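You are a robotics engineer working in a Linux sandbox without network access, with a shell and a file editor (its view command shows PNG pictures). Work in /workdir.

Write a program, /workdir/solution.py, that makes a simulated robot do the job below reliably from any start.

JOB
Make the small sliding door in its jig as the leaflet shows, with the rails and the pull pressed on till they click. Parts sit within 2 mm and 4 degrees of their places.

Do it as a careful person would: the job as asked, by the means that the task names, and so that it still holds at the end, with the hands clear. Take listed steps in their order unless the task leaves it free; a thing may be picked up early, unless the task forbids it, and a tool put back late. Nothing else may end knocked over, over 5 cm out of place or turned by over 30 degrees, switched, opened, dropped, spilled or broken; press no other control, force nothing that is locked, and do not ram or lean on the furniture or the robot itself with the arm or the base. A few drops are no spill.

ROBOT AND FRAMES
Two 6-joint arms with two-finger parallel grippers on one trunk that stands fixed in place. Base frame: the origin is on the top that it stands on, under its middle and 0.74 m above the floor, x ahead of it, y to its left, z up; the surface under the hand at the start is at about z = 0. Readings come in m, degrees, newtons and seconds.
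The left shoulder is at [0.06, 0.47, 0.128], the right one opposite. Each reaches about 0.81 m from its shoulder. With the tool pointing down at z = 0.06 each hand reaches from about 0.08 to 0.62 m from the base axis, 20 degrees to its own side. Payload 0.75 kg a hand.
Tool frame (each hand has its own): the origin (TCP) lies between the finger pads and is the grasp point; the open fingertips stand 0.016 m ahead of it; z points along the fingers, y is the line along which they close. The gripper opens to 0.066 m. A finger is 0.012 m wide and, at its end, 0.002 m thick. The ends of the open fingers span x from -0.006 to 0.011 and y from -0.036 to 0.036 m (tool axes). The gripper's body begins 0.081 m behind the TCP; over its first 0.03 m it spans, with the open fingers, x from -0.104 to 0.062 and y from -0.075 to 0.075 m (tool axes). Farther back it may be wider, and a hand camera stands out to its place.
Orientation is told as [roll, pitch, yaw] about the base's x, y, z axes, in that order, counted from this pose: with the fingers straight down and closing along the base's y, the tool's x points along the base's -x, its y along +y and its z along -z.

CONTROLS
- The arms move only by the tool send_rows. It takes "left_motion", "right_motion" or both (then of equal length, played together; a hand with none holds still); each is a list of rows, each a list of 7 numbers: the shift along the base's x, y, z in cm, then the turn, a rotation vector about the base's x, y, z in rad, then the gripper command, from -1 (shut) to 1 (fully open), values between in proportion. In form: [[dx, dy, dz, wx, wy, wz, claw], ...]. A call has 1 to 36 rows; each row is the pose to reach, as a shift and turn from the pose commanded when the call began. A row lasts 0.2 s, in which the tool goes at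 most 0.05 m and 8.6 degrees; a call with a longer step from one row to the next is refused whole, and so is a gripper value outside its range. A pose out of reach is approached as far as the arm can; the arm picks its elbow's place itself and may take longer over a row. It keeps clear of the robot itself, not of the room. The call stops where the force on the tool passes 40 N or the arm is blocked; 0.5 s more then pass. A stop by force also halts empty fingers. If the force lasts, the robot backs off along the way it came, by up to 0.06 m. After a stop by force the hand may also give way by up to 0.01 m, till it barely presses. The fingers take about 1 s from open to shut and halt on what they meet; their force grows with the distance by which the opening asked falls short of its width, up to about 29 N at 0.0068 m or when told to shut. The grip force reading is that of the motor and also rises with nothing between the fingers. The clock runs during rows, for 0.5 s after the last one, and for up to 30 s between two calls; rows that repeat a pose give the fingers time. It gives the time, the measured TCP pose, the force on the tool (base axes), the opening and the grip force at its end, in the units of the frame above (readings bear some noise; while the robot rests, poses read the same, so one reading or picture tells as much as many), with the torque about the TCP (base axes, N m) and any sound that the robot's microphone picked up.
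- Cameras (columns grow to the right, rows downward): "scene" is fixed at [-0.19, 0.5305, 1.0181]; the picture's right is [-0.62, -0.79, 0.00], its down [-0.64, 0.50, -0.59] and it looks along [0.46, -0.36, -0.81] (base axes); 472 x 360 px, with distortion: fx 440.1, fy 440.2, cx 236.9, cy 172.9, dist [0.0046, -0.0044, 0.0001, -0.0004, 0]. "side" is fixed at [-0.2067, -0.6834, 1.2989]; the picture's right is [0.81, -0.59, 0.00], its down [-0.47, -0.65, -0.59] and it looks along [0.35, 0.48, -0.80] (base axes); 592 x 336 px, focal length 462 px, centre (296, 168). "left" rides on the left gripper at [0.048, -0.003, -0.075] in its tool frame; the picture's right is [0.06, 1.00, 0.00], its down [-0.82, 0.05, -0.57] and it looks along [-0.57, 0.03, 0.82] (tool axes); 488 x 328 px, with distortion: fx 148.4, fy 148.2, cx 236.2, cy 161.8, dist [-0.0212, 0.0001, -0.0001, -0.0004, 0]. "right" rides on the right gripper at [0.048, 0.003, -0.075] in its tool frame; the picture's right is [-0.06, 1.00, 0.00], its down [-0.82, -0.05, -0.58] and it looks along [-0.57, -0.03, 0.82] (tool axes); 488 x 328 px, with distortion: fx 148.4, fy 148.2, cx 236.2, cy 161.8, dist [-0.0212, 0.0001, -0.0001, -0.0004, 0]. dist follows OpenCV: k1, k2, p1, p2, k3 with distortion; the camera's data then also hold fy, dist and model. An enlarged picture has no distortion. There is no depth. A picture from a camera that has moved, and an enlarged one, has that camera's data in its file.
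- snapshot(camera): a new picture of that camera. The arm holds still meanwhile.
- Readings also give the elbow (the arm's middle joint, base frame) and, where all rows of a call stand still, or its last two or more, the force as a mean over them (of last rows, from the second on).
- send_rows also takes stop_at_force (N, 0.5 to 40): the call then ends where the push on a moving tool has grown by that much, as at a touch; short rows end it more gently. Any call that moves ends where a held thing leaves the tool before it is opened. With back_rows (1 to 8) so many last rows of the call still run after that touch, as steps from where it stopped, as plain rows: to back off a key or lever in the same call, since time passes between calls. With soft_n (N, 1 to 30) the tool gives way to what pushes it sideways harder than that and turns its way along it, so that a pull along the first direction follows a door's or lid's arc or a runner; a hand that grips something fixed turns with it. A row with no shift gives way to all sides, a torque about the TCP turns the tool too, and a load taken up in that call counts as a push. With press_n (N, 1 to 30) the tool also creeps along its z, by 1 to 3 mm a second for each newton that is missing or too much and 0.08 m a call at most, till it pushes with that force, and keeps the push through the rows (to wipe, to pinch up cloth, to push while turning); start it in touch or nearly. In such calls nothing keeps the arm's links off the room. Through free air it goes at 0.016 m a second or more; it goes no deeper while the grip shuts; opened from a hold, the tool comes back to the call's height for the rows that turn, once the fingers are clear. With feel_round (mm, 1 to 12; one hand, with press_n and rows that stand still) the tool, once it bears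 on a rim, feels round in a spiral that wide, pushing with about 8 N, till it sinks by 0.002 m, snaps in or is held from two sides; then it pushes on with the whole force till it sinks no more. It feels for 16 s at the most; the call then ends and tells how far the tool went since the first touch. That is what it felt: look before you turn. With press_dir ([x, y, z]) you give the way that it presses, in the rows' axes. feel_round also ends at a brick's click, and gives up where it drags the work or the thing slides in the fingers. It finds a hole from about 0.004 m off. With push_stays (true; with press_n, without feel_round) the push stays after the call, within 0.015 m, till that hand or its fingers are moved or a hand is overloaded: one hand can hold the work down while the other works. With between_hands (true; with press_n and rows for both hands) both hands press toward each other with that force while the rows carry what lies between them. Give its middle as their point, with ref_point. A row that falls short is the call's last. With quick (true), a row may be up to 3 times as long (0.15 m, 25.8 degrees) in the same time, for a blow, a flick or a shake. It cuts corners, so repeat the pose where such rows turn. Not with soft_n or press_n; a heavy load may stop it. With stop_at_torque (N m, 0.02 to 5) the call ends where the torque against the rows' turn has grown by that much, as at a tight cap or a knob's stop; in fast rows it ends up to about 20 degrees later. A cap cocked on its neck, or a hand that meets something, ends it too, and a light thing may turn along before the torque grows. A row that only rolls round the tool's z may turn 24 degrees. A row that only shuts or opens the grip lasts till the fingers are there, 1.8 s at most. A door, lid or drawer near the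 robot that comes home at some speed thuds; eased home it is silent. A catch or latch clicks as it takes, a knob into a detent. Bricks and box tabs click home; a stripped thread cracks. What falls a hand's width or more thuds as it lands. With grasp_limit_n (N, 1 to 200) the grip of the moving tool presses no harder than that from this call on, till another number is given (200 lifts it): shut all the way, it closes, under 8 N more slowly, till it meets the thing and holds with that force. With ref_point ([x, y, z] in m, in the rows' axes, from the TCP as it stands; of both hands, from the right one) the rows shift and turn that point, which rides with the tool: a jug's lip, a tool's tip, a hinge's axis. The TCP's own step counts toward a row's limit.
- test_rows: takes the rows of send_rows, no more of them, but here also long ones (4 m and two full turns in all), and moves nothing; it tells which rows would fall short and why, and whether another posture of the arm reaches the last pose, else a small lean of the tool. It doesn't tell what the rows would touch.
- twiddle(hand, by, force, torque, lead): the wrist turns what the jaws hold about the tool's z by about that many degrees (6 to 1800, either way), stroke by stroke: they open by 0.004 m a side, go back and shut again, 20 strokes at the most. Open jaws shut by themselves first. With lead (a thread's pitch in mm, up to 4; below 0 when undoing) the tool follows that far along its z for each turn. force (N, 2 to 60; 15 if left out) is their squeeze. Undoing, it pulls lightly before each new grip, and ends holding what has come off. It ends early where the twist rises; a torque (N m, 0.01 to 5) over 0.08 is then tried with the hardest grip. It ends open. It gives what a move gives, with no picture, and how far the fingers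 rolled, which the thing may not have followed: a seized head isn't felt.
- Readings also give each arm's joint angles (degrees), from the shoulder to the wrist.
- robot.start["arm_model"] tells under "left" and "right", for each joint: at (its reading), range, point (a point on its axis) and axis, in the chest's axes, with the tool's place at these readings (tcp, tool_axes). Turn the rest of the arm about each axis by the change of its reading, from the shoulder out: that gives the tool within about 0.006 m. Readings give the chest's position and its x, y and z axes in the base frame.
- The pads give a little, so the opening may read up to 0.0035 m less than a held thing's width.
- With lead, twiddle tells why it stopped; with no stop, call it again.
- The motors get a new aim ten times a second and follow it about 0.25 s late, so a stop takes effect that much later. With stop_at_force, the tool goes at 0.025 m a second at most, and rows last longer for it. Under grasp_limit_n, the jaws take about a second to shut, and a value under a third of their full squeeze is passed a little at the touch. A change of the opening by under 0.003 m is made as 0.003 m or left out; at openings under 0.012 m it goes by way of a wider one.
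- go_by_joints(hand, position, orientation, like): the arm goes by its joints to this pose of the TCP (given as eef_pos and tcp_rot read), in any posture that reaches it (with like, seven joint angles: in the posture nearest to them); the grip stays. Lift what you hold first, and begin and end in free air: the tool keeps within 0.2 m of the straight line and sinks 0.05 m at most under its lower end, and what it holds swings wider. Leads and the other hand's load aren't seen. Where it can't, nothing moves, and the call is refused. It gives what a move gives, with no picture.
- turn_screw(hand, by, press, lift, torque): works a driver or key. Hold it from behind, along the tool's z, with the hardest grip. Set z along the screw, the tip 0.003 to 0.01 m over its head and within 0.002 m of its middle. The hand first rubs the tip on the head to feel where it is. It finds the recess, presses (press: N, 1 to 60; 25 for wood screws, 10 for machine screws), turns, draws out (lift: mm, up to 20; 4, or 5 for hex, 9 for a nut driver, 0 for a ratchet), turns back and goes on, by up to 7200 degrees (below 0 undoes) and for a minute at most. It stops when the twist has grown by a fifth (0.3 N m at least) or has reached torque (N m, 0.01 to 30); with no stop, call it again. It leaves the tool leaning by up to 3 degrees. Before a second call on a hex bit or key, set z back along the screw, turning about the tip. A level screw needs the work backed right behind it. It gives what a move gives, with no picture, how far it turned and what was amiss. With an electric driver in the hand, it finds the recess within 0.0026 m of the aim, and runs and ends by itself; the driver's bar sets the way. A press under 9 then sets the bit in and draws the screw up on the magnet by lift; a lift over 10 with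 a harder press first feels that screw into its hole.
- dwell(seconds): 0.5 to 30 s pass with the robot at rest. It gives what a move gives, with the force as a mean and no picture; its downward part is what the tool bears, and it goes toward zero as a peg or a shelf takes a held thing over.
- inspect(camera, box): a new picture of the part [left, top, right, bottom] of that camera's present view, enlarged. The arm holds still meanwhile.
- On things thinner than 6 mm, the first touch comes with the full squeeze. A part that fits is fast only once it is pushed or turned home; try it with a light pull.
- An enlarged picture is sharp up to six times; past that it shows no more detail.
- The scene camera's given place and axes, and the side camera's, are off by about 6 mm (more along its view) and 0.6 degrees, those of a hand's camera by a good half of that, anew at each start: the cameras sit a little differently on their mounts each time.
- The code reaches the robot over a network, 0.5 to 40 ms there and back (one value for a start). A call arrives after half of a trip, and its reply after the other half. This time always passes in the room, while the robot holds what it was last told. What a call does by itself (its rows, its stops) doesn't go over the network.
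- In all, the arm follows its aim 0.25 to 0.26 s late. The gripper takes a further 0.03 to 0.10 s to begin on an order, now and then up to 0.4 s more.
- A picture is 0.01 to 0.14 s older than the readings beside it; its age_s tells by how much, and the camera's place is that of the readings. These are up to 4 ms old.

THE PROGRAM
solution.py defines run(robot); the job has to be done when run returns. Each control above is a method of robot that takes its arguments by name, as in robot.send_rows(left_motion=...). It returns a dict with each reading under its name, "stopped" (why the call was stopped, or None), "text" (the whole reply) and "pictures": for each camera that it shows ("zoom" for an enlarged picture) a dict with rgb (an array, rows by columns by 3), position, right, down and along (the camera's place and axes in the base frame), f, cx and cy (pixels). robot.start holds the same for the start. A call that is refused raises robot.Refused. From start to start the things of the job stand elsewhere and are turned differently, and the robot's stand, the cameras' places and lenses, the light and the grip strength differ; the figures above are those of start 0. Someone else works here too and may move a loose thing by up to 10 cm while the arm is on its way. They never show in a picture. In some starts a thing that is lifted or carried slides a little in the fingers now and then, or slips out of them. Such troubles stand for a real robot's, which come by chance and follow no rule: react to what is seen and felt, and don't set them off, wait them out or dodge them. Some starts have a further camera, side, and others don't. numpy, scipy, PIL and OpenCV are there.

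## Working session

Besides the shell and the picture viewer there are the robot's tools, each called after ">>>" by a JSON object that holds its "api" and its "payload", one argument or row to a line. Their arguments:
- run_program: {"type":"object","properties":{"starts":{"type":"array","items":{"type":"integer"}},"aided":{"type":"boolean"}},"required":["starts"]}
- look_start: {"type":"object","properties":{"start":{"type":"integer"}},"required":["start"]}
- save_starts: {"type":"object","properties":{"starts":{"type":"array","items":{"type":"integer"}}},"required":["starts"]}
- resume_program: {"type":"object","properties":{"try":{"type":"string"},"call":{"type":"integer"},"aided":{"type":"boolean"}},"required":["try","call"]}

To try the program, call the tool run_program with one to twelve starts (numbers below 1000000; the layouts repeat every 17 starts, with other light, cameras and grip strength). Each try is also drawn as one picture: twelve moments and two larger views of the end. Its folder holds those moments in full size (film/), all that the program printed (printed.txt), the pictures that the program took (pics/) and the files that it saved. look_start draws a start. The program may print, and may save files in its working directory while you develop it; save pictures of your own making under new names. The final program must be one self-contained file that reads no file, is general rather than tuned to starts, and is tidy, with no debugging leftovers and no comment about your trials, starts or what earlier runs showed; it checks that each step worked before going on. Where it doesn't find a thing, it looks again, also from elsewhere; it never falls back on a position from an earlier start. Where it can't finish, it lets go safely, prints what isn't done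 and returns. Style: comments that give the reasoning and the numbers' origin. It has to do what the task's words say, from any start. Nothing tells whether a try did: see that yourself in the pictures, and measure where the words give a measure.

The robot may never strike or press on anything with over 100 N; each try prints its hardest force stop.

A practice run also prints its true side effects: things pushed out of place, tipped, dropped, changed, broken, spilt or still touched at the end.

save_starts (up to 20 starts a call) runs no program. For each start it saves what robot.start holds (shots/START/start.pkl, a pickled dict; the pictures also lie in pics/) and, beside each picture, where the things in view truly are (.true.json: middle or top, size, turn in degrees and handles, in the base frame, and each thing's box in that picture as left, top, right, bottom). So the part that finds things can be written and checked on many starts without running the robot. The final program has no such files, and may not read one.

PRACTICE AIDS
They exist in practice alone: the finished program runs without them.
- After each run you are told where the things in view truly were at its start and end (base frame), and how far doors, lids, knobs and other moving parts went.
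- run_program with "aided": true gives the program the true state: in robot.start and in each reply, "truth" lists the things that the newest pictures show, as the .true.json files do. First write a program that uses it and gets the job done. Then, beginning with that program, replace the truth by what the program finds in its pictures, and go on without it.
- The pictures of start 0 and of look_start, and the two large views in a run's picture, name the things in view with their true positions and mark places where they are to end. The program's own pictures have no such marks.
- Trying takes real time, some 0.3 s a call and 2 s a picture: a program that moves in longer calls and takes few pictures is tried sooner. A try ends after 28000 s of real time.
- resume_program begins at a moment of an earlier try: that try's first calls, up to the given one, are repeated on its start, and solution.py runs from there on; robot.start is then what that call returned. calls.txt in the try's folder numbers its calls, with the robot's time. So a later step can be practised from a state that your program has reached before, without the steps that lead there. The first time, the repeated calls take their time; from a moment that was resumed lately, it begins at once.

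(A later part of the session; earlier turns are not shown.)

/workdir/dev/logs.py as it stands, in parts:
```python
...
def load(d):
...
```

```bash
cd /workdir/dev; cat p2_shapes.py
```

```text
# ---------------------------------------------------------------- the things of the job
# All sizes are in metres, measured on the parts. The door's frame lies on the table under the core's middle,
# x along the door toward the pull's hole. A part's frame lies in the middle of its underside, x along it.

JIG = np.array([0.166, 0.0878, 0.013])  # half length, half width, top
CORE = np.array([0.150, 0.0718, 0.018])
POCKET_GAP = 2 * MM  # the dark joint between the jig's top and the core, which can shift by this much
LOOSE = 0.4 * MM  # the play of a strip in the recess
SHADE = 0.8 * MM  # a hard shadow can be as black as a rail, and then moves its outline by about twice this
RECESS_Z = 0.014
HOLE_X, HOLE_R = 0.0951, 0.0124
PEG_HEIGHT = 7 * MM
LEAFLET = np.array([0.195, 0.42, 0.265])  # depth, width and height of its easel, which tips over at a touch

# Colour mixes for Edge. Gloss turns black lacquer grey or even white, so "not black" is lighter or more colourful.
RED, GREEN = (1, 0, 0, 0, 0), (0, 1, 0, 0, 0)
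NOT_BLACK = ((0, 0, 0, 1, -0.5), (0, 0, 0, 0.9, -1))
NOT_BRASS = ((1, -1.3, 0.9, 0, 0), (-0.25, 0, 1, 0, 0))
WOOD, NOT_WOOD = (1, 0, -1, 0, 0), (-0.3, 0, 1, 0, 0)


def circle():
    angle = np.linspace(0, 2 * np.pi, 200)
    return np.c_[np.cos(angle), np.sin(angle), 0 * angle]


def sides(size):
    """Name, outward normal and points of the four upper edges of a block (half length, half width, top)."""
    for axis, name in enumerate(("end", "side")):
        for sign in (-1, 1):
            out, along = sign * np.eye(3)[axis], np.eye(3)[1 - axis] * size
            middle = (out + (0, 0, 1)) * size
            yield name, out, line(middle - along, middle + along)


# Each kind of part gives its edges, its likeness to the colours of a table map (1 or more is alike), and these numbers:
#   size     half length, half width and height
#   period   the turn after which it fits again
#   rest_z   the height at which it waits
#   opening  of the fingers as they come down round it: a centimetre of room a side, or all that they have
#   grips    where the fingers may take it, from its middle toward the camera; the best comes first
#   tip_z    the height of the fingertips over its underside in the grip
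#   travel   how far over its place it may first touch the door
#   nearly   how near its place it must lie to be pressed or slid home without a new grip
#   tilt     the degrees by which it may slope, about x and y, where it has fallen on something

class Rail:
    """A black lacquered bar with two peg holes underneath, each `peg` from its middle."""

    period = np.pi
    rest_z = 0.0
    opening = 0.042
    tip_z = 2.5 * MM  # low enough to hold firmly, yet clear of the door when the rail is home
    nearly = 3 * MM  # a peg's radius
    tilt = (2, 6)

    def __init__(self, name, length, peg, travel, grips):
        self.name, self.size = name, np.array([length / 2, 0.010, 0.012])
        self.peg, self.travel, self.grips = peg, travel, grips

    def edges(self, eye, on_edge=False):
        """The outline only: black faces can't be told from each other."""
        size = self.size[[0, 2, 1]] * (1, 0.5, 2) if on_edge else self.size
        return [Edge(name, points - (0, 0, size[2] * ((eye - points[0]) @ out > 0)), out, NOT_BLACK, 0.1)
                for name, out, points in sides(size)]

    def fit_on_edge(self, pictures, T):
        """The fit of a rail that stands on a narrow side near T, if it is clearly better than that of a lying one."""
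        def best(on_edge):
            doubts = spread([10, 10, 1.5], [1, 1, 5]), spread([10, 10, 6], [2, 4, 5])  # level, or propped on something
            return max((Fit(pictures, lambda eye: (self.edges(eye, on_edge), {}), T, cov) for cov in doubts),
                       key=Fit.share)

        lying, standing = best(False), best(True)
        note('onedge', lying=lying.share(), standing=standing.share())  #DEV
        return standing if standing.share() > max(0.65, lying.share() + 0.12) else None

    def lies_upturned(self, pictures, T):
        """Whether the rail, seen at T, shows a peg hole (6 mm wide): a spot that is a quarter darker than all round."""
        ratios = [1.0]
        for picture, x, miss in itertools.product(pictures, (-self.peg, self.peg), (-1.5 * MM, 0, 1.5 * MM)):
            rings = carry(T, np.multiply.outer((2.5 * MM, 7 * MM), circle()) + (x + miss, 0, self.size[2]))
            if picture.shows(rings).all():
                hole, face = picture.colours(picture.project(rings)).mean(-1) + 10
                ratios.append(np.percentile(hole, 30) / np.percentile(face, 15))
        self.dip = min(ratios); note('holes', ratio=self.dip)  #DEV
        return min(ratios) < 0.75

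    @staticmethod
    def likeness(r, g, b):
        """Dark or, under gloss, colder than the table; but not blue."""
        dark, cold = (0.8 - np.maximum(r, g)) / 0.3, (b / (r + 0.01) - 1.1) / 0.15
        return np.minimum(np.maximum(dark, cold), (0.7 - np.abs(b - r)) / 0.3)


class Strip:
    """A printed panel that fills half of the recess; the notch in one long side is its half of the pull's hole."""

    size = np.array([0.1345, 0.028, 0.004])
    period = 2 * np.pi
    rest_z = 0.016  # it waits on a block
    opening = 0.066
    grips = (0, -0.015, 0.015, -0.03, 0.03)
    tip_z = -3 * MM  # the pads span its whole thickness even if the hand is a little high
    travel = 0.004
    nearly = 8 * MM
    tilt = (6, 4)

    def __init__(self, name, hue, mix, notch_side):
        self.name, self.hue, self.mix, self.notch_side = name, hue, mix, notch_side

    def edges(self, eye):
        found = []
        for name, out, points in sides(self.size):
            pieces = [points]
            if out[1] == self.notch_side:
                pieces = [points[points[:, 0] < HOLE_X - 0.016], points[points[:, 0] > HOLE_X + 0.016]]
                arc = circle()[:100] * -self.notch_side
                found.append(HueEdge("notch", arc * HOLE_R + (HOLE_X, *points[0, 1:]), arc, self.mix, 0.1))
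            found += [HueEdge(name, piece, -out, self.mix, 0.1) for piece in pieces]
        return found

    def lies_reversed(self, pictures, T):
        """Whether the strip, seen at T, has more of its colour at the notch than at the spot opposite."""
        notch = circle() * 0.005 * (1.4, 0.8, 0) + (HOLE_X, self.notch_side * 0.0225, self.size[2])
        hues = []
        for spot in carry(T, notch), carry(T, notch * (-1, -1, 1)):
            picture = max(pictures, key=lambda picture: picture.shows(spot).sum())
            colours = picture.colours(picture.project(spot))
            hues.append(np.percentile(colours @ self.hue / (colours.max(1) + 25), 75))
        note('notch', hues=hues)  #DEV
        return hues[0] > hues[1]

    def likeness(self, r, g, b):
        return (self.hue[0] * r + self.hue[1] * g + self.hue[2] * b - 0.15) / 0.3


class Pull:
    """A brass cup with a flange."""

    name = "pull"
    size = np.array([0.020, 0.020, 0.0145])
    period = 0  # round
    rest_z = 0.0
    opening = 0.060
    grips = (0,)
    tip_z = 4.5 * MM
    travel = boss = 0.011  # the length of the plug under the flange
    nearly = 6 * MM
    tilt = (12, 12)
    cup_r, cup_z, floor_z = 0.0114, 0.0128, 0.0044  # radius and height of the cup's mouth, height of its floor

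    def edges(self, eye):
        out = circle()
        rim = out * self.size + (0, 0, self.boss)
        rim[np.sum((eye - rim) * out, 1) < 0, 2] += 1.8 * MM  # the far outline is where the flange's bevel begins
        found = [Edge("side", rim[i:i + 50], out[i:i + 50], NOT_BRASS, 0.08, 0.3 * MM) for i in range(0, 200, 50)]
        far = carry(flat(0, 0, 0, np.arctan2(eye[0], -eye[1])), out[:100])  # here the cup shows its dark wall
        return found + [Edge("cup", far * self.cup_r + (0, 0, self.cup_z), far, RED, 0.1)]

    @staticmethod
    def likeness(r, g, b):
        return np.minimum((g - b) / (g + 0.15) / 0.35, (g / (r + 0.02) - 0.55) / 0.15)


BLUE_STRIP = Strip("blue strip", (-1, 0, 1), (-0.75, 0, 1, 0, 0), -1)
RED_STRIP = Strip("red strip", (1, -1, 0), (1, -1.25, 0, 0, 0), 1)
# A long rail is best held close to one hole, so that a small turn of the hand hardly moves that hole off its peg.
LONG_RAIL = Rail("long rail", 0.300, 0.110, PEG_HEIGHT, (0.095, 0.107, 0.06, 0.02))
SHORT_RAIL = Rail("short rail", 0.103, 0.032, 0.012, (0, -0.015, 0.015, -0.03, 0.03, -0.042, 0.042))
PULL = Pull()
KINDS = (BLUE_STRIP, RED_STRIP, LONG_RAIL, SHORT_RAIL, PULL)


def bulk(size, T, margin, as_backdrop=False):
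    """The box round a block at pose T."""
    return T @ flat(0, 0, size[2] / 2), size * (1, 1, 0.5) + margin, as_backdrop


def corners(kind):
    return kind.size * [(-1, -1, 0), (-1, 1, 0), (1, -1, 0), (1, 1, 0)]


def jig_edges(eye):
    """A flank that faces the eye is shaded wood, between the light top and the table."""
    found = []
    for _, out, top in sides(JIG):
        if (eye - top[0]) @ out > 0:
            found += [Edge("jig", top, -out, RED, 0.08, LOOSE), Edge("jig", top * (1, 1, 0), out, NOT_WOOD, 0.1, SHADE)]
        else:
            found.append(Edge("jig", top, -out, WOOD, 0.08, LOOSE))
    for _, out, top in sides(np.r_[CORE[:2] + POCKET_GAP, JIG[2]]):
        if (eye - top[0]) @ out > -0.008:  # from farther inboard, the door hides the joint
            found.append(Edge("jig", top, out, RED, 0.15, LOOSE))
    return found


def stands_out(edge, eye):
    """Whether an edge of a fitted rail is an outer top edge that hides the joint; the others lie against dark."""
    middle = edge.points.mean(0)
    overhang = (middle - eye) @ edge.side[0] * (middle[2] - JIG[2]) / (eye[2] - middle[2])
    return middle[2] > CORE[2] + MM and any(np.abs(middle[:2]) > CORE[:2] - MM) and overhang > 1.3 * POCKET_GAP


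def core_edges():
    """The core is paler than the jig and than its own flanks and hole."""
    hole = Edge("hole", circle() * HOLE_R + (HOLE_X, 0, RECESS_Z), circle(), GREEN, 0.06)
    return [hole] + [Edge("core", top, -out, GREEN, 0.06) for _, out, top in sides(CORE)]


# ---------------------------------------------------------------- finding things on the table

class TableMap:
    """The table from above, pieced together from pictures; colours are relative to the table's own."""

    CELL = 3 * MM
    LOW, HIGH = np.array([-0.06, -0.63]), np.array([0.66, 0.63])  # the table top

    def __init__(self, views):
        x, y = (np.arange(low, high, self.CELL) for low, high in zip(self.LOW, self.HIGH))
        self.points = np.stack(np.meshgrid(x, y, [RECESS_Z]), -1)[:, :, 0].astype(np.float32)
        self.views, self.taken = views, []
        self.colours = self.colours_at(self.points)

    def colours_at(self, points):
        total, weights = 0.0, 1e-9
        for picture, camera in self.views:
            seen, table = carry(inv(camera), points), carry(inv(camera), self.points[::4, ::4])
            # Logarithms, so that gloss in one view doesn't outweigh the others.
            colours, usual = (np.log(np.maximum(picture.colours(picture.project(p)), 10)) for p in (seen, table))
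            weight = picture.shows(seen) / np.sum(seen ** 2, -1) ** 2  # near views are sharper and less slanted
            total = total + weight[..., None] * (colours - np.median(usual[picture.shows(table)], 0))
            weights = weights + weight
        return np.exp(np.moveaxis(total, -1, 0) / weights)

    def likeness(self, kind, T):
        """From 0 to 1: how much of the top of a part at pose T looks like such a part."""
        top = carry(T, (circle() * 0.75 + (0, 0, 1)) * kind.size)
        return np.clip(kind.likeness(*self.colours_at(top)), 0, 1).mean()

    def parts(self, kind, fitted, obstacles):
        """Poses, best first, of rectangles that look like this kind of part all along and unlike it all round."""
        def score(bands, a, b):
            around = 1.5 * np.maximum(*bands(3, 2 * b + 6, a + 4, 1)) + np.maximum(*bands(1.6 * a, 3, b + 3.5, 0))
            return np.minimum(*bands(0.9 * a, 1.6 * b, a / 2, 1)) - 0.7 * around

        image = np.clip(kind.likeness(*self.colours), 0, 1)
        for other, T in fitted + self.taken:
            if other is kind or (isinstance(other, Rail) and isinstance(kind, Rail)):
                image[np.all(np.abs(carry(inv(T), self.points))[..., :2] < other.size[:2] + 0.008, -1)] = 0
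        # Neither the robot nor a drawing on the leaflet is a part.
        return self.search(image, kind.size, score, 0.25, free=obstacles.distance(self.points) > 0.01)

    def jigs(self):
        """Glare can make the core as light as the table, but the jig's frame stays more orange than either."""
        def score(bands, a, b):
            frame = [*bands(5, 2 * b, a - 2, 1), *bands(2 * a, 5, b - 2, 0)]
            return np.mean(frame, 0) + np.min(frame, 0)

        red, _, blue = self.colours
        orange = np.clip(1 - blue / (red + 0.01), -0.2, 0.3) * (red > 0.7)
        return self.search(np.clip((orange - cv2.blur(orange, (21, 21))) / 0.06, -0.3, 1), JIG, score, 0.2)

    def leaflet(self):
        """The pose of the leaflet's lower edge, x pointing behind it: there the table gives way to light, cold paper.

        It stands beyond the work and faces the robot.
        """
        def score(bands, a, b):
            # The edge of a drawing would have more paper within 9 cm before it.
            return np.subtract(*bands(2 * a, 7, 4, 0)) - bands(2 * a, 23, 19, 0)[1]

        red, _, blue = self.colours
        paper = np.clip(np.minimum((blue / (red + 0.01) - 1.06) / 0.12, (red - 0.75) / 0.15), 0, 1)
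        paper *= np.clip((self.HIGH[0] - self.points[..., 0]) / 0.1, 0, 1)  # the table's border is no such edge
        self.paper = paper  #DEV
        found = self.search(paper, np.array([LEAFLET[1] / 2, 0.02]), score, 0.35, (50 * DEG, 130 * DEG))[:1]
        return [T @ flat(0, 0, 0, -np.pi / 2) for _, T in found]

    def search(self, image, size, score, least, yaws=(0, np.pi), free=True):
        """The peaks of a score over place and yaw; bands() gives it the means of a pair of opposite patches."""
        def bands(length, width, offset, axis):
            mean = cv2.blur(turned, (int(length) | 1, int(width) | 1))
            return np.roll(mean, round(offset), axis), np.roll(mean, -round(offset), axis)

        a, b = size[:2] / self.CELL
        shape, span = image.shape[::-1], int(np.hypot(*image.shape))
        best, best_yaw = np.zeros(image.shape), np.zeros(image.shape)
        for yaw in np.linspace(*yaws, int(min(60, 2 * a)), endpoint=False):
            turn = cv2.getRotationMatrix2D((shape[0] / 2, shape[1] / 2), yaw / DEG, 1)
            turn[:, 2] += (span - np.array(shape)) / 2
            turned = cv2.warpAffine(image.astype(np.float32), turn, (span, span))
            scores = cv2.warpAffine(score(bands, a, b), turn, shape, flags=cv2.WARP_INVERSE_MAP)
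            best_yaw[scores > best] = yaw
            best = np.maximum(best, scores * free)
        found = []
        while best.max() > least and len(found) < 5:
            row, col = np.unravel_index(best.argmax(), best.shape)
            yaw = best_yaw[row, col]
            found.append((best[row, col], flat(*(self.LOW + self.CELL * np.array([col, row])), 0, yaw)))
            covered = cv2.boxPoints(((float(col), float(row)), (3 * a, 3 * b), float(yaw / DEG)))
            cv2.fillPoly(best, [covered.astype(np.int32)], 0)
        return found
```

```bash
cd /workdir; N=2000 W=170 ./L 030_125 ' steer | fit .*good=True| test | sink | align | route | leaflet | relax | felt |first touch| hover | touch ' | awk -F'[c ]' '$2>=735' | head -16; echo; grep -h "why=the pull slipped" runs/0[12]*/log.txt | cut -c1-120; echo; for f in $(grep -l ' meet ' runs/*/log.txt); do echo $f; grep -E ' meet | held ' $f | grep -B1 -A1 ' meet ' | cut -c1-150; done | head -50
```

```text
c739 p150 plan kind=pull cost=0.1685 arm=left at=[97.2 -101.1 0.0 -0.0 -0.0 13.8] grip=[-0.0 -2.7 20.5 -0.0 -0.0 -90.0] goal=[95.1 0.0 -45.0] direct=True
c767 p156 gripped w=0.0376 miss=[-0.0 0.3 -0.2 0.3 -0.1 -0.0] tip=[0.0 -0.2 4.7]
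c768 p156 TEXT text=stopped in row 7 (left hand): the held thing left the tool; the commanded pose is now the measured one
c768 p156 TROUBLE why=the pull slipped out of the fingers T=short:280,159,24,-90,0
c773 p156 TEXT text=right hand out of reach, approached as far as the arm can: row 15 (row 15: joint 5 at its end (1 is at the shoulder); short by 0.009 m and 0.0 degrees
c797 p168 present of=b+1.00/r+0.80/l+1.00/l+0.95/s+1.00/s+1.00/p-0.00
c797 p168 seen kind=pull at=[59.2 150.0 -78.0 83.1]
c805 p174 fit what=where good=False share=0/0.7313 d=[-4.2 1.1 -7.9 -2.7 2.1 -0.0] found={cup:1/13 side:48/54}
c805 p174 lies kind=pull at=[-100.4 139.4 -7.8 -2.6 2.3 -7.6] T=short:280,159,24,-90,0
c806 p174 plan kind=pull cost=0.05176 arm=left at=[148.4 -82.0 -7.8 -3.7 -0.2 83.0] grip=[-1.9 -1.9 20.5 -0.0 -0.0 -135.0] goal=[95.1 0.0 0.0] direct=True
c835 p180 gripped w=0.0388 miss=[1.0 -0.7 -3.5 -0.2 -0.3 0.0] tip=[-1.0 0.7 8.0]
c839 p183 held tip=[0.3 0.4 9.2] turn=[1.6 -0.4 135.0] T=brass:140,-78,59,41,178
c844 p186 held tip=[0.6 0.3 9.7] turn=[1.8 -0.2 135.0] T=brass:293,99,74,48,178
c881 p186 down d=[3.1 2.0 2.4 0.9 -1.0 0.1] push=2.279 k=False T=brass:279,117,26,49,178
c950 p187 pressed at=[13.5 27.9 8.2] push=29.62 k=False T=brass:278,117,25,57,180
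c975 p193 lies kind=pull at=[96.8 2.8 9.1 -2.7 -0.1 0.1] T=brass:278,117,25,57,180

c1211 p374 t1110 TROUBLE why=the pull slipped out of the fingers
c1252 p396 t1131 TROUBLE why=the pull slipped out of the fingers
c1115 p326 t875 TROUBLE why=the pull slipped out of the fingers
c1464 p312 t1188 TROUBLE why=the pull slipped out of the fingers T=brass:278,11,25,149,0
c1804 p390 t1629 TROUBLE why=the pull slipped out of the fingers T=brass:282,70,25,168,0
c888 p199 t802 TROUBLE why=the pull slipped out of the fingers T=brass:89,-205,8,-9,1

runs/009_start11/log.txt
c45 p16 t59 TEXT stopped=None text=right hand out of reach, approached as far as the arm can: row 1 (row 1: the arm would meet the robot's body; short
c46 p16 t60 TEXT stopped=None text=right hand out of reach, approached as far as the arm can: row 1 (row 1: the arm would meet the robot's body; short
c47 p16 t61 TEXT stopped=None text=right hand out of reach, approached as far as the arm can: row 1 (row 1: the arm would meet the robot's body; short
c48 p16 t61 TEXT stopped=None text=right hand out of reach, approached as far as the arm can: row 1 (row 1: the arm would meet the robot's body; short
c49 p16 t62 TEXT stopped=None text=right hand out of reach, approached as far as the arm can: row 1 (row 1: the arm would meet the robot's body; short
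c50 p16 t63 TEXT stopped=None text=right hand out of reach, approached as far as the arm can: row 1 (row 1: the arm would meet the robot's body; short
c51 p16 t64 TEXT stopped=None text=right hand out of reach, approached as far as the arm can: row 1 (row 1: the arm would meet the robot's body; short
c52 p16 t64 TEXT stopped=None text=right hand out of reach, approached as far as the arm can: row 1 (row 1: the arm would meet the robot's body; short
c54 p17 t66 held d=[12.8 0.0 -18.0 0.0 0.1 0.0]
runs/012_start2/log.txt
c551 p95 t467 held d=[0.5 -0.1 -2.7 -0.2 0.3 0.1]
c594 p105 t499 test n=4 reply={'stopped': None, 'text': 'left hand would fall short: row 2, 3, 4 (row 2: the arm would meet the other arm; short by 0.
c620 p108 t526 held d=[1.5 -0.1 0.8 -0.3 -1.5 0.2]
runs/013_start11/log.txt
c71 p29 t76 TEXT text=stopped in row 1 (right hand): the held thing left the tool; the commanded pose is now the measured one
c111 p48 t139 test n=3 reply={'stopped': None, 'text': "right hand would fall short: row 1, 2, 3 (row 1: the arm would meet the robot's body; short by
c118 p51 t149 TEXT text=right hand out of reach, approached as far as the arm can: row 5 (row 5: the arm would meet the robot's body; short by 0.005 m
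c119 p51 t150 TEXT text=right hand out of reach, approached as far as the arm can: row 1 (row 1: the arm would meet the robot's body; short by 0.004 m
c124 p54 t152 TEXT text=right hand out of reach, approached as far as the arm can: row 1 (row 1: the arm would meet the robot's body; short by 0.004 m
c147 p54 t168 TEXT text=right hand out of reach, approached as far as the arm can: row 2 (row 2: the arm would meet the robot's body; short by 0.014 m
runs/013_start2/log.txt
c975 p311 t923 TEXT text=the right tool went since the first touch: [-0.0004, 0.0007, -0.003] | heard: snap | stopped in row 3 (right hand): it sank a
c984 p314 t936 test n=3 reply={'stopped': None, 'text': "right hand would fall short: row 3 (row 3: the arm would meet the robot's body; short by 0.02
c1040 p323 t981 held d=[0.5 -0.3 -1.2 0.1 -0.2 0.3]
c1044 p326 t984 held d=[0.3 -0.3 -1.0 0.0 -0.0 0.3]
c1086 p341 t1012 test n=4 reply={'stopped': None, 'text': 'left hand would fall short: row 3, 4 (row 3: the arm would meet the other arm; short by 0.0
c1119 p350 t1040 held d=[-1.3 -0.1 1.7 0.2 0.8 0.0]
--
c1285 p405 t1184 held d=[-1.1 -0.9 0.5 -0.6 0.8 -0.1]
c1340 p426 t1218 test n=3 reply={'stopped': None, 'text': 'left hand would fall short: row 2, 3 (row 2: the arm would meet the other arm; short by 0.0
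c1370 p435 t1244 held d=[0.9 -0.1 1.8 1.9 0.8 -0.0]
runs/014_start0/log.txt
c564 p170 t461 TEXT text=the left tool went since the first touch: [-0.0175, -0.0015, -0.0086] | stopped in row 3 (left hand): it sank and bears again
c608 p179 t490 test n=4 reply={'stopped': None, 'text': 'right hand would fall short: row 3, 4 (row 3: the arm would meet the other arm; short by 0.02
c639 p188 t516 held d=[-0.1 -0.9 0.8 -2.3 0.4 -0.1]
--
c949 p269 t745 held d=[0.3 -0.1 0.4 -0.0 -0.9 -0.1]
c992 p284 t774 test n=4 reply={'stopped': None, 'text': 'left hand would fall short: row 3, 4 (row 3: the arm would meet the other arm; short by 0.07 
c1025 p293 t802 held d=[-1.3 -0.0 1.4 0.3 0.9 -0.0]
--
c1127 p320 t874 held d=[0.9 -0.1 0.4 -0.2 -2.2 -0.0]
c1185 p341 t910 test n=3 reply={'stopped': None, 'text': 'left hand would fall short: row 2, 3 (row 2: the arm would meet the other arm; short by 0.09
c1217 p350 t938 held d=[-1.7 -0.6 1.6 1.5 2.8 0.0]
runs/014_start11/log.txt
c985 p315 t924 held d=[0.4 -0.1 -1.5 -0.3 -2.4 -0.1]
c1037 p336 t957 test n=4 reply={'stopped': None, 'text': 'left hand would fall short: row 3, 4 (row 3: the arm would meet the other arm; short by 0.12
c1071 p345 t988 held d=[-0.7 0.0 0.4 0.4 1.1 -0.0]
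--
c1170 p372 t1064 held d=[0.0 -0.4 0.6 -2.0 -1.4 -0.2]
```

```bash
cd /workdir/dev; cat logs.py v.py; python3 - <<'E'
from logs import *
import glob
for d in sorted(glob.glob('/workdir/runs/030*')):
    for n,k,r in load(d):
        if n=='test_rows' and (isinstance(r,str) or 'joint 6' in r['text']):
            m=np.array(list(k.values())[0]);print(d[-3:],np.round(m[:,5]*57.3).astype(int).tolist(),(r if isinstance(r,str) else r['text'])[25:90])
E
```

```text
import pickle,cv2,numpy as np,glob
def load(d):
    if not d.startswith('/') and not d.startswith('runs'): d=glob.glob(f'/workdir/runs/{d}*')[0]
    f=open(glob.glob(d+'/**/log.pkl',recursive=True)[0],'rb'); out=[]
    while True:
        try: n,k,r=pickle.load(f)
        except Exception: break
        if isinstance(r,dict):
            for p in r['pictures'].values(): p['rgb']=cv2.imdecode(np.frombuffer(p['rgb'],np.uint8),1)
        out.append((n,k,r))
    return out
def show(ims,cols=3,scale=1,out='/tmp/m0.png'):
    if scale!=1: ims=[cv2.resize(i,None,fx=scale,fy=scale,interpolation=cv2.INTER_CUBIC if scale>1 else cv2.INTER_AREA) for i in ims]
    H=max(i.shape[0] for i in ims);W=max(i.shape[1] for i in ims)
    cols=min(cols,len(ims))
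    m=np.zeros((H*((len(ims)+cols-1)//cols),W*cols,3),np.uint8)
    for j,i in enumerate(ims):
        if i.ndim==2: i=np.dstack([i]*3)
        m[j//cols*H:j//cols*H+i.shape[0],j%cols*W:j%cols*W+i.shape[1]]=i
    cv2.imwrite(out,m[...,::-1])
def draw(f,img=None,scale=2):
    from p1_vision import carry
    if img is None: img=cv2.resize(f.picture.rgb.astype(np.uint8),None,fx=scale,fy=scale,interpolation=cv2.INTER_CUBIC)
    if not hasattr(f,'probes'): return img
    uv=f.picture.project(carry(f.T,f.probes.points))
    for q,h in zip(uv,f.hit): cv2.circle(img,tuple((((q+.5)*scale-.5)*16).astype(int).tolist()),20,(0,255,0) if h else (255,0,255),-1,cv2.LINE_AA,4)
    return img
def rays(p,uv):
    K=np.array([[p.f[0],0,p.centre[0]],[0,p.f[1],p.centre[1]],[0,0,1]])
    q=cv2.undistortPointsIter(np.array(uv,float).reshape(-1,1,2),K,p.dist,None,None,(3,30,1e-9)).reshape(-1,2)
    return np.c_[q,np.ones(len(q))]
def lm(res,x,n=10,h=1e-6,verbose=False):
    lam=1e-4;r=res(x)
    for it in range(n):
        J=np.array([(res(x+h*e)-r)/h for e in np.eye(len(x))]).T;H=J.T@J;g=J.T@r
        for k in range(12):
            d=-np.linalg.solve(H+lam*np.diag(np.diag(H)+1e-9),g);r2=res(x+d)
            if r2@r2<r@r: lam/=10;break
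            lam*=10
        else: break
        done=r@r-r2@r2<1e-4*(r@r);x,r=x+d,r2
        if verbose: print(it,r@r/2,lam)
        if done: break
    class S: pass
    s=S();s.x=x;s.fun=r;s.cost=r@r/2;s.H=H;return s
"""python v.py RUN pics... : pictures with the fits drawn in"""
import sys
from logs import *
def pics(run):
    P={};i=0
    for n,k,r in load(run):
        if n in('snapshot','inspect'): i+=1;P[i]=[list(r['pictures'].values())[0]['rgb'],[]]
        if n=='note:fit': P[k['pic']][1].append(k)
    return P
def drawn(P,i,s=1.2,dots=True):
    im=cv2.resize(P[i][0],None,fx=s,fy=s,interpolation=cv2.INTER_CUBIC)
    for k in P[i][1]*dots:
        for q,h in zip(k['uv'],k['hit']): cv2.circle(im,tuple((((q+.5)*s-.5)*16).astype(int).tolist()),18,(0,255,0) if h else (255,0,255),-1,cv2.LINE_AA,4)
    cv2.putText(im,str(i),(5,im.shape[0]-8),0,.6,(255,255,0),1,cv2.LINE_AA);return im
if __name__=='__main__':
    import os
    if os.path.exists('/tmp/m0.png'): os.remove('/tmp/m0.png')
    ims=[];s=1.1;dots=True;cols=3
    for a in sys.argv[1:]:
        if a.startswith('s='): s=float(a[2:])
        elif a.startswith('c='): cols=int(a[2:])
        elif a=='raw': dots=False
        elif '_' in a: P=pics('/workdir/runs/'+a.replace('_','_start'))
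        else: ims.append(drawn(P,int(a),s,dots))
    show(ims,cols)
118 [23, 68, 113, 158, -176, -176, -176, -176, -176, -176, -176, -176, -176] t: row 5, 6, 7, 8, 9, 10, 11, 12, 13 (row 5: joint 6 at its end (
122 [-28, -84, -141, 162, 134, 134, 134, 134, 134, 134, 134, 134, 134] t: row 4, 5, 6, 7, 8, 9, 10, 11, 12, 13 (row 4: joint 6 at its en
125 [23, 68, 113, 158, -180, -180, 180, -180, 180, -180, 180, -180, 180] 
125 [-23, -68, -112, -157, 180, 179, 179, 179, 179, 179, 179, 179, 179] t: row 5, 6, 7, 8, 9, 10, 11, 12, 13 (row 5: joint 6 at its end (
125 [-22, -67, -112, -157, -180, 180, 179, 180, 179, 180, 180, 180, 179] t: row 6, 7, 8, 9, 10, 11, 12, 13 (row 6: joint 6 at its end (1 i
```

```bash
cd /workdir/dev; for f in $(grep -lE '^c[0-9]+ p[0-9]+ t[0-9]+ meet ' ../runs/*/log.txt); do echo $f; grep -E 't[0-9]+ (meet|held|TROUBLE) ' $f | grep -B1 -A1 -E 't[0-9]+ meet ' | cut -c1-150; done | head -40; python3 v.py 030_122 202 205 208 211 214 266 030_125 169 172 188 raw s=0.75 c=3; python3 -c "
from PIL import Image;print(Image.open('/tmp/m0.png').size)"
```

```text
../runs/022_start70/log.txt
c322 p71 t314 held tip=[-0.0 0.0 1.7] turn=[-0.2 -0.7 -0.0] T=short:439,-208,56,-87,1
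c352 p71 t347 meet miss=[0.2 -2.5 0.3 -0.0 -0.1 -0.2] j=[50.8 2.3 115.4 121.8 46.1 -128.1] g=[50.6 4.5 120.3 122.6 50.3 -134.1]
c362 p75 t363 held tip=[28.1 0.1 -1.2] turn=[0.2 0.4 0.0] T=short:282,-2,106,0,180
--
c464 p105 t472 held tip=[-0.7 0.0 6.1] turn=[-0.0 -0.6 -0.1] T=short:280,-7,48,0,178
c489 p105 t500 meet miss=[0.9 -0.0 -0.2 -0.0 -0.1 -0.1] j=[49.9 0.5 114.9 117.3 45.9 -124.2] g=[51.7 4.1 119.3 124.4 48.8 -135.2]
c499 p109 t516 held tip=[33.3 0.0 -1.0] turn=[-0.2 -0.1 0.4] T=short:282,5,101,0,1
../runs/022_start73/log.txt
c261 p70 t257 held tip=[0.1 -0.0 3.2] turn=[-0.1 -0.2 -0.1] T=short:87,-205,61,-44,1
c293 p70 t290 meet miss=[-0.3 -0.8 -0.2 0.2 0.0 -0.3] j=[51.7 9.5 122.5 134.8 53.8 -144.9] g=[50.8 4.4 120.8 124.2 49.4 -136.6]
c303 p74 t306 held tip=[-33.1 0.2 -2.0] turn=[-0.6 -0.1 -0.1] T=short:282,-36,104,0,179
--
c539 p128 t520 held tip=[-0.9 -0.1 1.7] turn=[1.2 -0.3 -180.0] T=short:278,-33,50,-1,178
c562 p128 t545 meet miss=[0.4 1.2 0.2 0.0 0.2 -0.2] j=[50.8 8.2 121.2 127.2 51.8 -141.3] g=[50.4 4.9 119.3 127.6 49.0 -135.7]
c572 p132 t560 held tip=[29.7 0.1 1.2] turn=[-0.5 0.1 179.9] T=short:282,-37,102,0,0
../runs/022_start80/log.txt
c322 p71 t316 held tip=[-0.7 -0.1 1.6] turn=[0.4 -0.3 179.8] T=short:414,-428,61,-28,1
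c349 p71 t352 meet miss=[-0.6 -0.1 -0.3 -0.1 -0.1 0.1] j=[49.6 45.1 77.9 110.5 85.0 -128.1] g=[60.0 -10.8 132.1 -171.5 17.1 174.6]
c358 p75 t364 held tip=[31.0 0.3 -2.4] turn=[-5.5 -1.7 179.4] T=short:282,7,105,179,179
--
c462 p105 t478 held tip=[-0.9 0.1 0.8] turn=[0.1 -1.1 -0.1] T=short:280,2,53,-179,178
c486 p105 t504 meet miss=[-0.7 -0.4 0.0 0.1 -0.1 0.0] j=[52.2 2.3 113.9 114.3 45.1 -128.2] g=[50.7 4.7 119.2 126.0 51.3 -135.4]
c496 p109 t520 held tip=[31.7 -0.1 -0.6] turn=[-0.3 -0.2 0.3] T=short:281,9,101,-179,1
../runs/023_start68/log.txt
c66 p28 t70 held tip=[96.0 0.1 2.4] turn=[0.3 0.1 -179.8] T=long:136,198,68,68,1
c92 p28 t100 meet miss=[-0.4 1.5 -0.4 -0.1 -0.2 0.1] j=[52.6 7.1 117.7 123.6 50.0 -135.8] g=[50.9 8.6 121.9 125.4 55.9 -146.4]
c103 p32 t119 held tip=[67.3 -0.1 0.7] turn=[-0.6 -0.4 179.8] T=long:281,13,78,-90,179
--
c209 p62 t225 held tip=[-94.2 -0.0 -1.6] turn=[1.7 0.9 -0.0] T=long:278,12,64,-90,177
c235 p62 t254 meet miss=[0.9 -1.1 -0.3 -0.1 0.0 0.1] j=[52.6 6.2 117.3 123.6 51.1 -141.1] g=[52.4 8.4 121.3 127.5 52.7 -141.7]
c246 p66 t273 held tip=[-60.1 -0.1 -1.3] turn=[0.7 2.1 -0.0] T=long:279,23,77,90,3
../runs/023_start73/log.txt
c114 p52 t129 held tip=[-94.9 -0.2 1.8] turn=[0.3 0.2 -0.2] T=long:175,346,71,-105,1
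c142 p52 t164 meet miss=[0.2 0.8 0.4 -0.0 0.2 -0.1] j=[51.8 6.3 119.3 127.8 49.8 -140.1] g=[49.4 7.9 122.4 129.1 53.3 -141.4]
c153 p56 t182 held tip=[-65.2 0.2 -2.9] turn=[-0.9 -3.9 -0.2] T=long:282,-85,92,-90,175
--
c251 p86 t281 held tip=[-95.4 0.1 1.8] turn=[0.1 -0.9 0.1] T=long:278,-85,64,-90,179
c277 p86 t310 meet miss=[-0.7 -2.2 0.6 0.3 0.2 0.0] j=[49.9 6.3 117.3 124.8 49.7 -134.8] g=[50.6 7.8 122.6 129.6 52.2 -143.9]
c288 p90 t329 held tip=[-59.4 -0.1 -1.2] turn=[0.4 -0.3 0.3] T=long:281,-77,77,91,0
(1611, 1080)
```

View /tmp/m0.png

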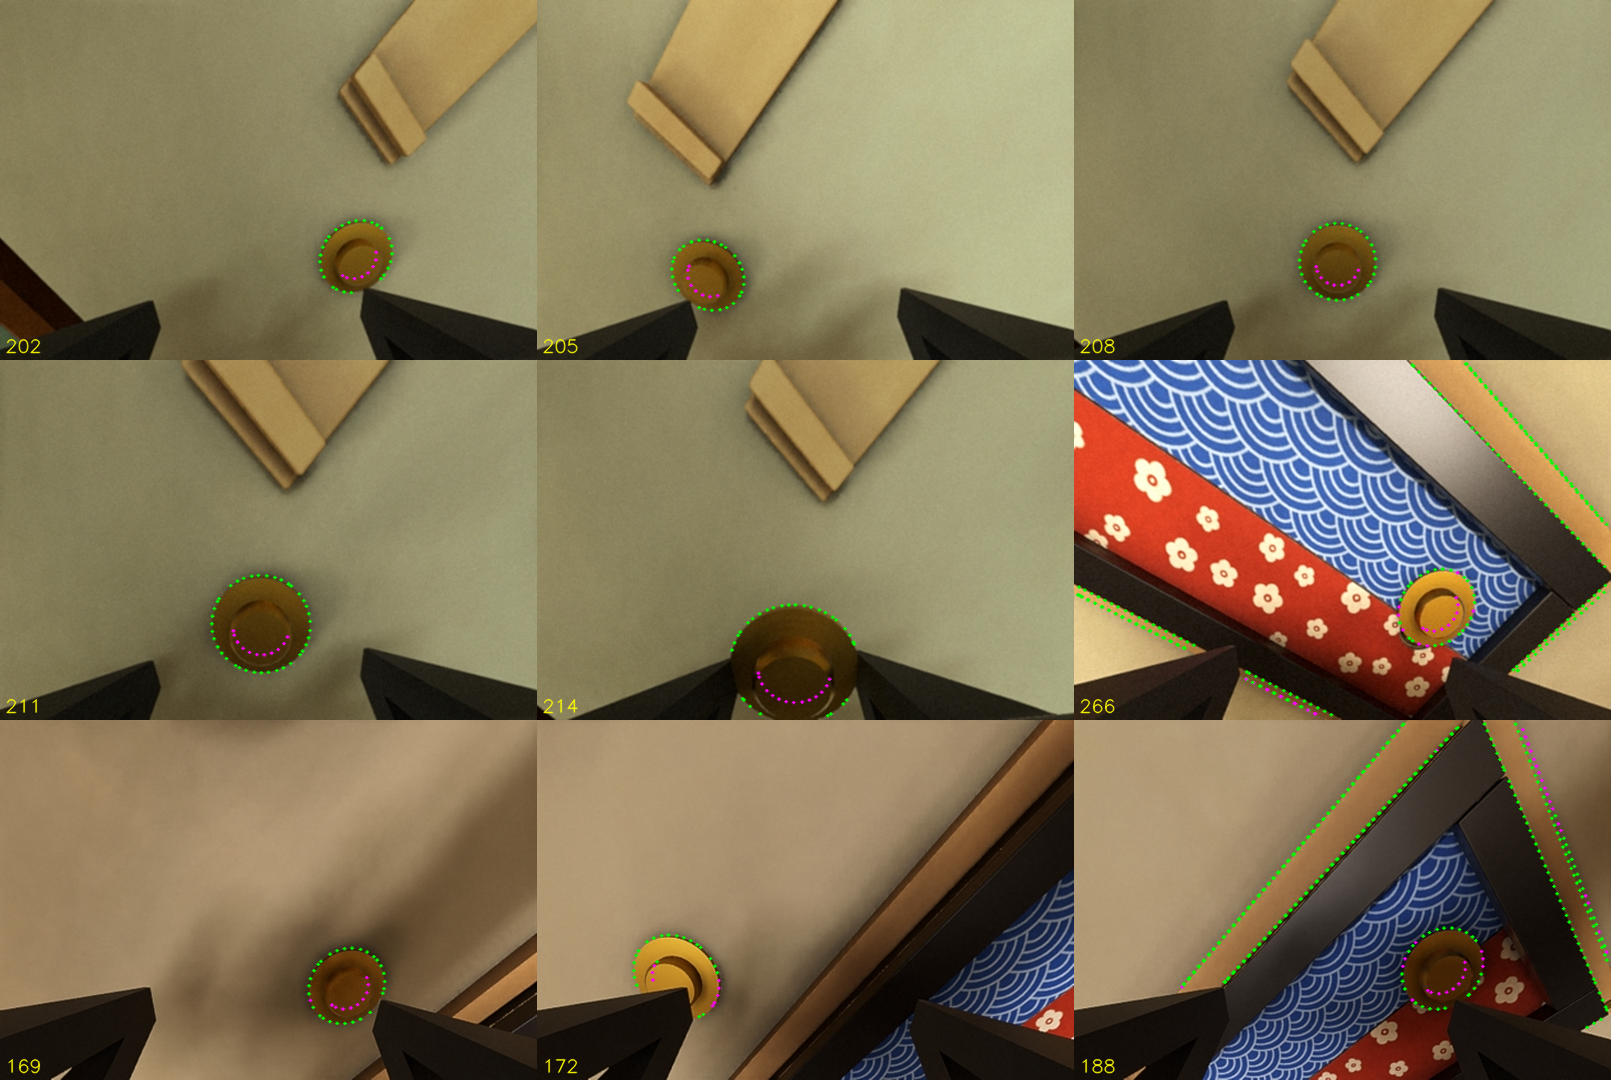

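```bash
cd /workdir/dev; sed -n 1,314p p1_vision.py
```

```text
"""Assembles the small sliding door in the leaflet's order: blue strip, red strip, long rails, short rails, pull.

The hands' cameras map the table from above, and each part is then measured from close by: its outline is fitted to the
pictures. The arms' readings are some degrees off, so all fits feed one Kalman filter over the arms' errors and the
poses of the jig and the part. A strip is done when it is seen flat in the recess, a rail or the pull when it has
clicked. After a setback the hands let go, the table is mapped anew and the step is taken again.
"""
import itertools
from collections import namedtuple
from contextlib import suppress

import cv2
import numpy as np
from scipy.spatial.transform import Rotation

MM = 1e-3
DEG = np.pi / 180
GAMMA = 2.2  # of ordinary 8-bit pictures


# ---------------------------------------------------------------- poses (4 x 4 matrices)

def pose(place=(0, 0, 0), turn=(0, 0, 0)):
    """The pose with this place and this rotation vector."""
    T = np.eye(4)
    T[:3, :3] = cv2.Rodrigues(np.array(turn, float))[0]
    T[:3, 3] = place
    return T


def flat(x, y, z=0.0, yaw=0.0):
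    return pose((x, y, z), (0, 0, yaw))


def inv(T):
    out = np.eye(4)
    out[:3, :3] = T[:3, :3].T
    out[:3, 3] = -out[:3, :3] @ T[:3, 3]
    return out


def from_vec(d):
    return pose(d[:3], d[3:])


def to_vec(T):
    return np.r_[T[:3, 3], Rotation.from_matrix(T[:3, :3]).as_rotvec()]


def carry(T, points):
    return np.asarray(points, float) @ T[:3, :3].T + T[:3, 3]


def gap(goal, T):
    """The shift and the turn, along the outer frame's axes, that take T to the goal."""
    return np.r_[goal[:3, 3] - T[:3, 3], to_vec(goal @ inv(T))[3:]]


def shifted(T, shift, turn=(0, 0, 0)):
    """T shifted, and turned about its own origin, along the outer frame's axes."""
    out = pose(turn=turn) @ T
    out[:3, 3] = T[:3, 3] + shift
    return out


def raised(T, height):
    return shifted(T, (0, 0, height))


def yaw_of(T):
    return np.arctan2(T[1, 0], T[0, 0])


def wrap(angle, period=2 * np.pi):
    return (angle + period / 2) % period - period / 2


def adjoint(T):
    """Re-expresses a small motion given in frame T in the frame that T is given in."""
    R, (x, y, z) = T[:3, :3], T[:3, 3]
    out = np.kron(np.eye(2), R)
    out[:3, 3:] = np.array([[0, -z, y], [z, 0, -x], [-y, x, 0]]) @ R
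    return out


def spread(mm, degrees):
    """Covariance of a pose; each argument is one deviation or three."""
    return np.diag(np.r_[np.ones(3) * mm * MM, np.ones(3) * degrees * DEG] ** 2)


# ---------------------------------------------------------------- pictures and edges

class Picture:
    """A picture with its lens; `blind` marks the pixels that the fingers cover."""

    def __init__(self, data):
        self.rgb = np.asarray(data["rgb"], np.float32)
        self.size = np.array(self.rgb.shape[1::-1])
        self.f = np.array([data["f"], data.get("fy", data["f"])])
        self.centre = np.array([data["cx"], data["cy"]]) - 0.5  # counted from the first pixel's middle
        self.dist = np.array(data.get("dist", np.zeros(5)), float)
        self.given = np.eye(4)
        self.given[:3, :3] = Rotation.from_matrix(np.c_[data["right"], data["down"], data["along"]]).as_matrix()
        self.given[:3, 3] = data["position"]
        self.blind = np.zeros(self.rgb.shape[:2], np.uint8)
        self.since = np.eye(4)  # how the camera has moved since it took the picture

    def project(self, points):
        """Pixels of points given in the camera's frame."""
        points = carry(self.since, points)
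        xy = points[..., :2] / np.maximum(points[..., 2:], 1e-3)
        k1, k2, p1, p2, _ = self.dist
        x, y = np.clip(xy[..., 0], -3, 3), np.clip(xy[..., 1], -3, 3)
        r2 = np.minimum(x * x + y * y, 9.0)  # the lens formula folds back far outside the picture
        skew = np.stack([2 * p1 * x * y + p2 * (r2 + 2 * x * x), p1 * (r2 + 2 * y * y) + 2 * p2 * x * y], -1)
        return (xy * (1 + k1 * r2 + k2 * r2 * r2)[..., None] + skew) * self.f + self.centre

    def depth(self, points):
        return carry(self.since, points)[..., 2]

    def open_at(self, uv):
        col, row = np.moveaxis(np.clip(np.rint(uv), 0, self.size - 1).astype(int), -1, 0)
        return self.blind[row, col] == 0

    def shows(self, points):
        uv = self.project(points)
        return (self.depth(points) > 0.01) & np.all((uv >= 3) & (uv <= self.size - 4), -1) & self.open_at(uv)

    def colours(self, uv):
        uv = np.asarray(uv, np.float32)
        rows = uv.reshape(len(uv), -1, 2)
        got = cv2.remap(self.rgb, rows, None, cv2.INTER_CUBIC, borderMode=cv2.BORDER_REPLICATE)
        return got.reshape(*uv.shape[:-1], 3)


class Edge:
    """A line on a body across which a mix of (red, green, blue, greatest, least) rises toward `side`.

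    Of two mixes either may show it. `slack` is how far the real line may lie from this one.
    """

    floor = -np.inf

    def __init__(self, name, points, side, mix, contrast, slack=0.1 * MM):
        self.name, self.points, self.contrast, self.slack = name, np.asarray(points, float), contrast, slack
        self.side = np.broadcast_to(np.asarray(side, float), self.points.shape)
        self.mix = np.broadcast_to(mix, (2, 5))

    def moved(self, T, name, slack):
        return type(self)(name, carry(T, self.points), self.side @ T[:3, :3].T, self.mix, self.contrast, slack)


class HueEdge(Edge):
    """All that lacks the hue counts alike; else a dark joint beside the edge would make a second step."""

    floor = 0.0


def line(a, b):
    return np.linspace(a, b, max(8, int(np.linalg.norm(np.subtract(b, a)) / (0.5 * MM))))


def hidden(points, eye, boxes):
    """Which points one of the boxes (pose, half sizes, as backdrop too) hides from the eye."""
    out = np.zeros(len(points), bool)
    for T, half, as_backdrop in boxes:
        start = carry(inv(T), points)
        way = carry(inv(T), eye) - start + 1e-12
        a, b = (-half - start) / way, (half - start) / way
        enter, leave = np.minimum(a, b).max(1), np.maximum(a, b).min(1)
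        out |= (enter < leave) & (enter < 1) & ((leave > 0) | as_backdrop)
    return out


class Probes:
    """Short search lines across a body's edges, about every 7 pixels, for the body at pose T in the camera.

    Of pictures that share a viewpoint, the first that shows a stretch of an edge is used for it.
    """

    def __init__(self, pictures, T, model):
        self.pictures, rows = pictures, []
        eyes = [tuple(inv(picture.since @ T)[:3, 3]) for picture in pictures]
        for eye, sources in itertools.groupby(range(len(pictures)), eyes.__getitem__):
            eye, sources = np.array(eye), list(sources)
            edges, boxes = model(eye)
            for edge in edges:
                seen = carry(T, edge.points)
                left = ~hidden(edge.points, eye, [box for name, box in boxes.items() if name != edge.name])
                for source in sources:
                    picture, stretch = pictures[source], len(rows)
                    uv, shown = picture.project(seen), left & picture.shows(seen)
                    run = np.r_[0, np.cumsum(np.linalg.norm(np.diff(uv, axis=0), axis=1))]
                    index = np.flatnonzero(shown & (run > 3) & (run < run[-1] - 3))  # corners are blurred
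                    index = index[np.unique(run[index] // 7, return_index=True)[1]]
                    slacks = edge.slack * picture.f[0] / picture.depth(seen[index])
                    rows += [(source, stretch, edge, edge.points[i], edge.side[i], uv[i + 1] - uv[i - 1], slack)
                             for i, slack in zip(index, slacks)]
                    left &= ~shown
        self.count = len(rows)
        if not rows:
            return
        rows.sort(key=lambda row: row[0])
        self.source, self.stretch, edges, self.points, side, along, self.slack = map(np.array, zip(*rows))
        self.names, self.mix, self.contrast, self.floor = (np.array([getattr(edge, key) for edge in edges])
                                                           for key in ("name", "mix", "contrast", "floor"))
        self.uv = self.each(Picture.project, carry(T, self.points))
        self.along = along / np.linalg.norm(along, axis=1, keepdims=True)
        self.normal = self.along @ np.array([[0.0, 1], [-1, 0]])
        self.normal *= np.where(self.offsets(T, 1e-4 * side) < 0, -1, 1)[:, None]
        self.slope = np.stack([self.offsets(T @ from_vec(1e-5 * d)) * 1e5 for d in np.eye(6)], 1)

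    def each(self, method, values):
        return np.concatenate([method(self.pictures[n], values[self.source == n]) for n in np.unique(self.source)])

    def offsets(self, T, shift=0.0):
        return np.sum((self.each(Picture.project, carry(T, self.points + shift)) - self.uv) * self.normal, 1)

    def steps(self, reach, most):
        """Offsets (pixels; nan for none) of the strongest fitting colour steps within reach of each probe."""
        across = np.arange(-np.ceil(reach.max()) - 2, np.ceil(reach.max()) + 2.1, 0.5)
        uv = self.uv[:, None] + across[:, None] * self.normal[:, None]
        rgb = np.mean([self.each(Picture.colours, uv + s * self.along[:, None]) for s in (-2, -1, 0, 1, 2)], 0)
        light = rgb.max(2, keepdims=True)
        rgb = np.dstack([rgb, light, rgb.min(2)])
        value = np.einsum("pak,pmk->pam", rgb, self.mix)
        # A step is measured over 2 pixels and against the brightness; the 25 keeps the grain of dark spots out.
        strength = ((value[:, 4:] - value[:, :-4]) / (np.maximum(light[:, 4:], light[:, :-4]) + 25))[:, 1:-1]
        # The lens blurs light, not pixel values, so a step is placed on the values with the gamma taken out.
        linear = np.einsum("pak,pmk->pam", np.maximum(rgb, 0) ** GAMMA, self.mix * np.abs(self.mix) ** (GAMMA - 1))
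        linear = np.maximum(linear, self.floor[:, None, None])
        rise = linear[:, 4:] - linear[:, :-4]
        left, mid, right = rise[:, :-2], rise[:, 1:-1], rise[:, 2:]
        place = across[3:-3, None] + 0.25 * (right - left) / np.maximum(2 * mid - left - right, 1e-6)
        fits = (mid >= left) & (mid > right) & (strength > self.contrast[:, None, None])
        fits &= (np.abs(place) <= reach[:, None, None]) & self.each(Picture.open_at, uv[:, 3:-3])[..., None]
        strength, place = (strength * fits).reshape(self.count, -1), place.reshape(self.count, -1)
        best = np.argsort(-strength, 1)[:, :most]
        strength, place = np.take_along_axis(strength, best, 1), np.take_along_axis(place, best, 1)
        return np.where(strength > 0, place, np.nan), strength


def consensus(probes, mean, cov, noise):
    """The small motion that lays most probes on colour steps: a beam search, one Kalman update per probe."""
    deviation = np.sqrt(np.einsum("pi,ij,pj->p", probes.slope, cov, probes.slope))
    places, strengths = probes.steps(np.clip(3 * deviation + np.abs(probes.slope @ mean) + 2, 3, 60), 6)
    order = np.random.default_rng(0).permutation(probes.count)
    rank = np.array([np.sum(probes.stretch[order[:k]] == probes.stretch[i]) for k, i in enumerate(order)])
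    means, covs, scores = mean[None], cov[None], np.zeros(1)
    to_pixels = np.linalg.qr(probes.slope, "r").T / np.sqrt(probes.count)
    for i in order[np.argsort(rank, kind="stable")][:90]:  # the edges take turns, so short ones count too
        found = ~np.isnan(places[i])
        if not found.any():
            continue
        gain = covs @ probes.slope[i]
        variance = gain @ probes.slope[i] + noise ** 2 + probes.slack[i] ** 2
        miss = places[i, found] - (means @ probes.slope[i])[:, None]
        # Log odds of a step being the edge: about 30 to 1 for one right on it, and more for a strong one.
        odds = 3.5 + 0.7 * np.log(strengths[i, found] / probes.contrast[i]).clip(0, 1.5)
        odds = odds - 0.5 * (miss ** 2 / variance[:, None] + np.log(variance)[:, None])
        table = scores[:, None] + np.c_[np.zeros(len(scores)), odds]
        parent, choice = np.unravel_index(np.argsort(-table, axis=None)[:400], table.shape)
        share = ((choice > 0) / variance[parent])[:, None] * gain[parent]
        means = means[parent] + share * miss[parent, choice - 1][:, None]
        covs = covs[parent] - share[:, :, None] * gain[parent][:, None]
        # Of guesses that are alike in place and in certainty only the best stays, or they would crowd out the others.
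        keys = np.c_[means @ to_pixels / noise, np.linalg.slogdet(covs)[1] / 4].round()
        kept = np.sort(np.unique(keys, axis=0, return_index=True)[1])[:120]
        means, covs, scores = means[kept], covs[kept], table[parent, choice][kept]
    return means[0]


class Fit:
    """A body's pose T in the camera's frame, from its edges and an expected pose with covariance cov.

    model(eye) gives the edges and the hiding boxes for an eye point, all in the body's frame. The pictures' own
    evidence is kept as weighted equations `slope @ motion = miss` about T.
    """

    def __init__(self, pictures, model, expected, cov):
        self.T, self.hit, self.names = expected, np.zeros(1, bool), np.array([""])
        for noise in (1.5, 1.0, 0.7, None, None):
            probes = Probes(pictures, self.T, model)
            if probes.count < 8:
                return
            mean = to_vec(inv(self.T) @ expected)
            motion = consensus(probes, mean, cov, noise) if noise else self.polish(probes, mean, cov)
            self.T = self.T @ from_vec(motion)
        stray = to_vec(inv(expected) @ self.T)
        self.hit &= stray @ np.linalg.solve(cov, stray) < 25  # five deviations away lie the edges of something else

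    def share(self, name=None):
        """The share of the probes, or of those on the edges of that name, that found their edge."""
        hit = self.hit if name is None else self.hit[self.names == name]
        return hit.sum() / max(len(hit), 1)

    def polish(self, probes, mean, cov):
        near = np.hypot(1, 2 * probes.slack)  # pixels within which a step counts as the edge
        places = probes.steps(1 + near, 1)[0][:, 0]
        seen, places = ~np.isnan(places), np.nan_to_num(places)
        # Blur and shade shift a whole edge at once, so an edge counts as 4 readings at most,
        # each good to 0.25 pixel and the edge's slack.
        trust = np.minimum(1, 4 / np.maximum(np.bincount(probes.stretch, seen), 1))[probes.stretch]
        trust = trust / (0.25 ** 2 + probes.slack ** 2)
        prior, motion = np.linalg.inv(cov), np.zeros(6)
        for width in (1.0, 0.8, 0.6, 0.6):
            weight = seen * trust / (1 + ((places - probes.slope @ motion) / (width * near)) ** 4)
            motion = np.linalg.solve(prior + (probes.slope.T * weight) @ probes.slope,
                                     prior @ mean + probes.slope.T @ (weight * places))
        miss = places - probes.slope @ motion
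        self.slope, self.miss = probes.slope * np.sqrt(weight)[:, None], miss * np.sqrt(weight)
        self.hit, self.names = seen & (np.abs(miss) < near), probes.names
        self.probes = probes  #DEV
        return motion
```

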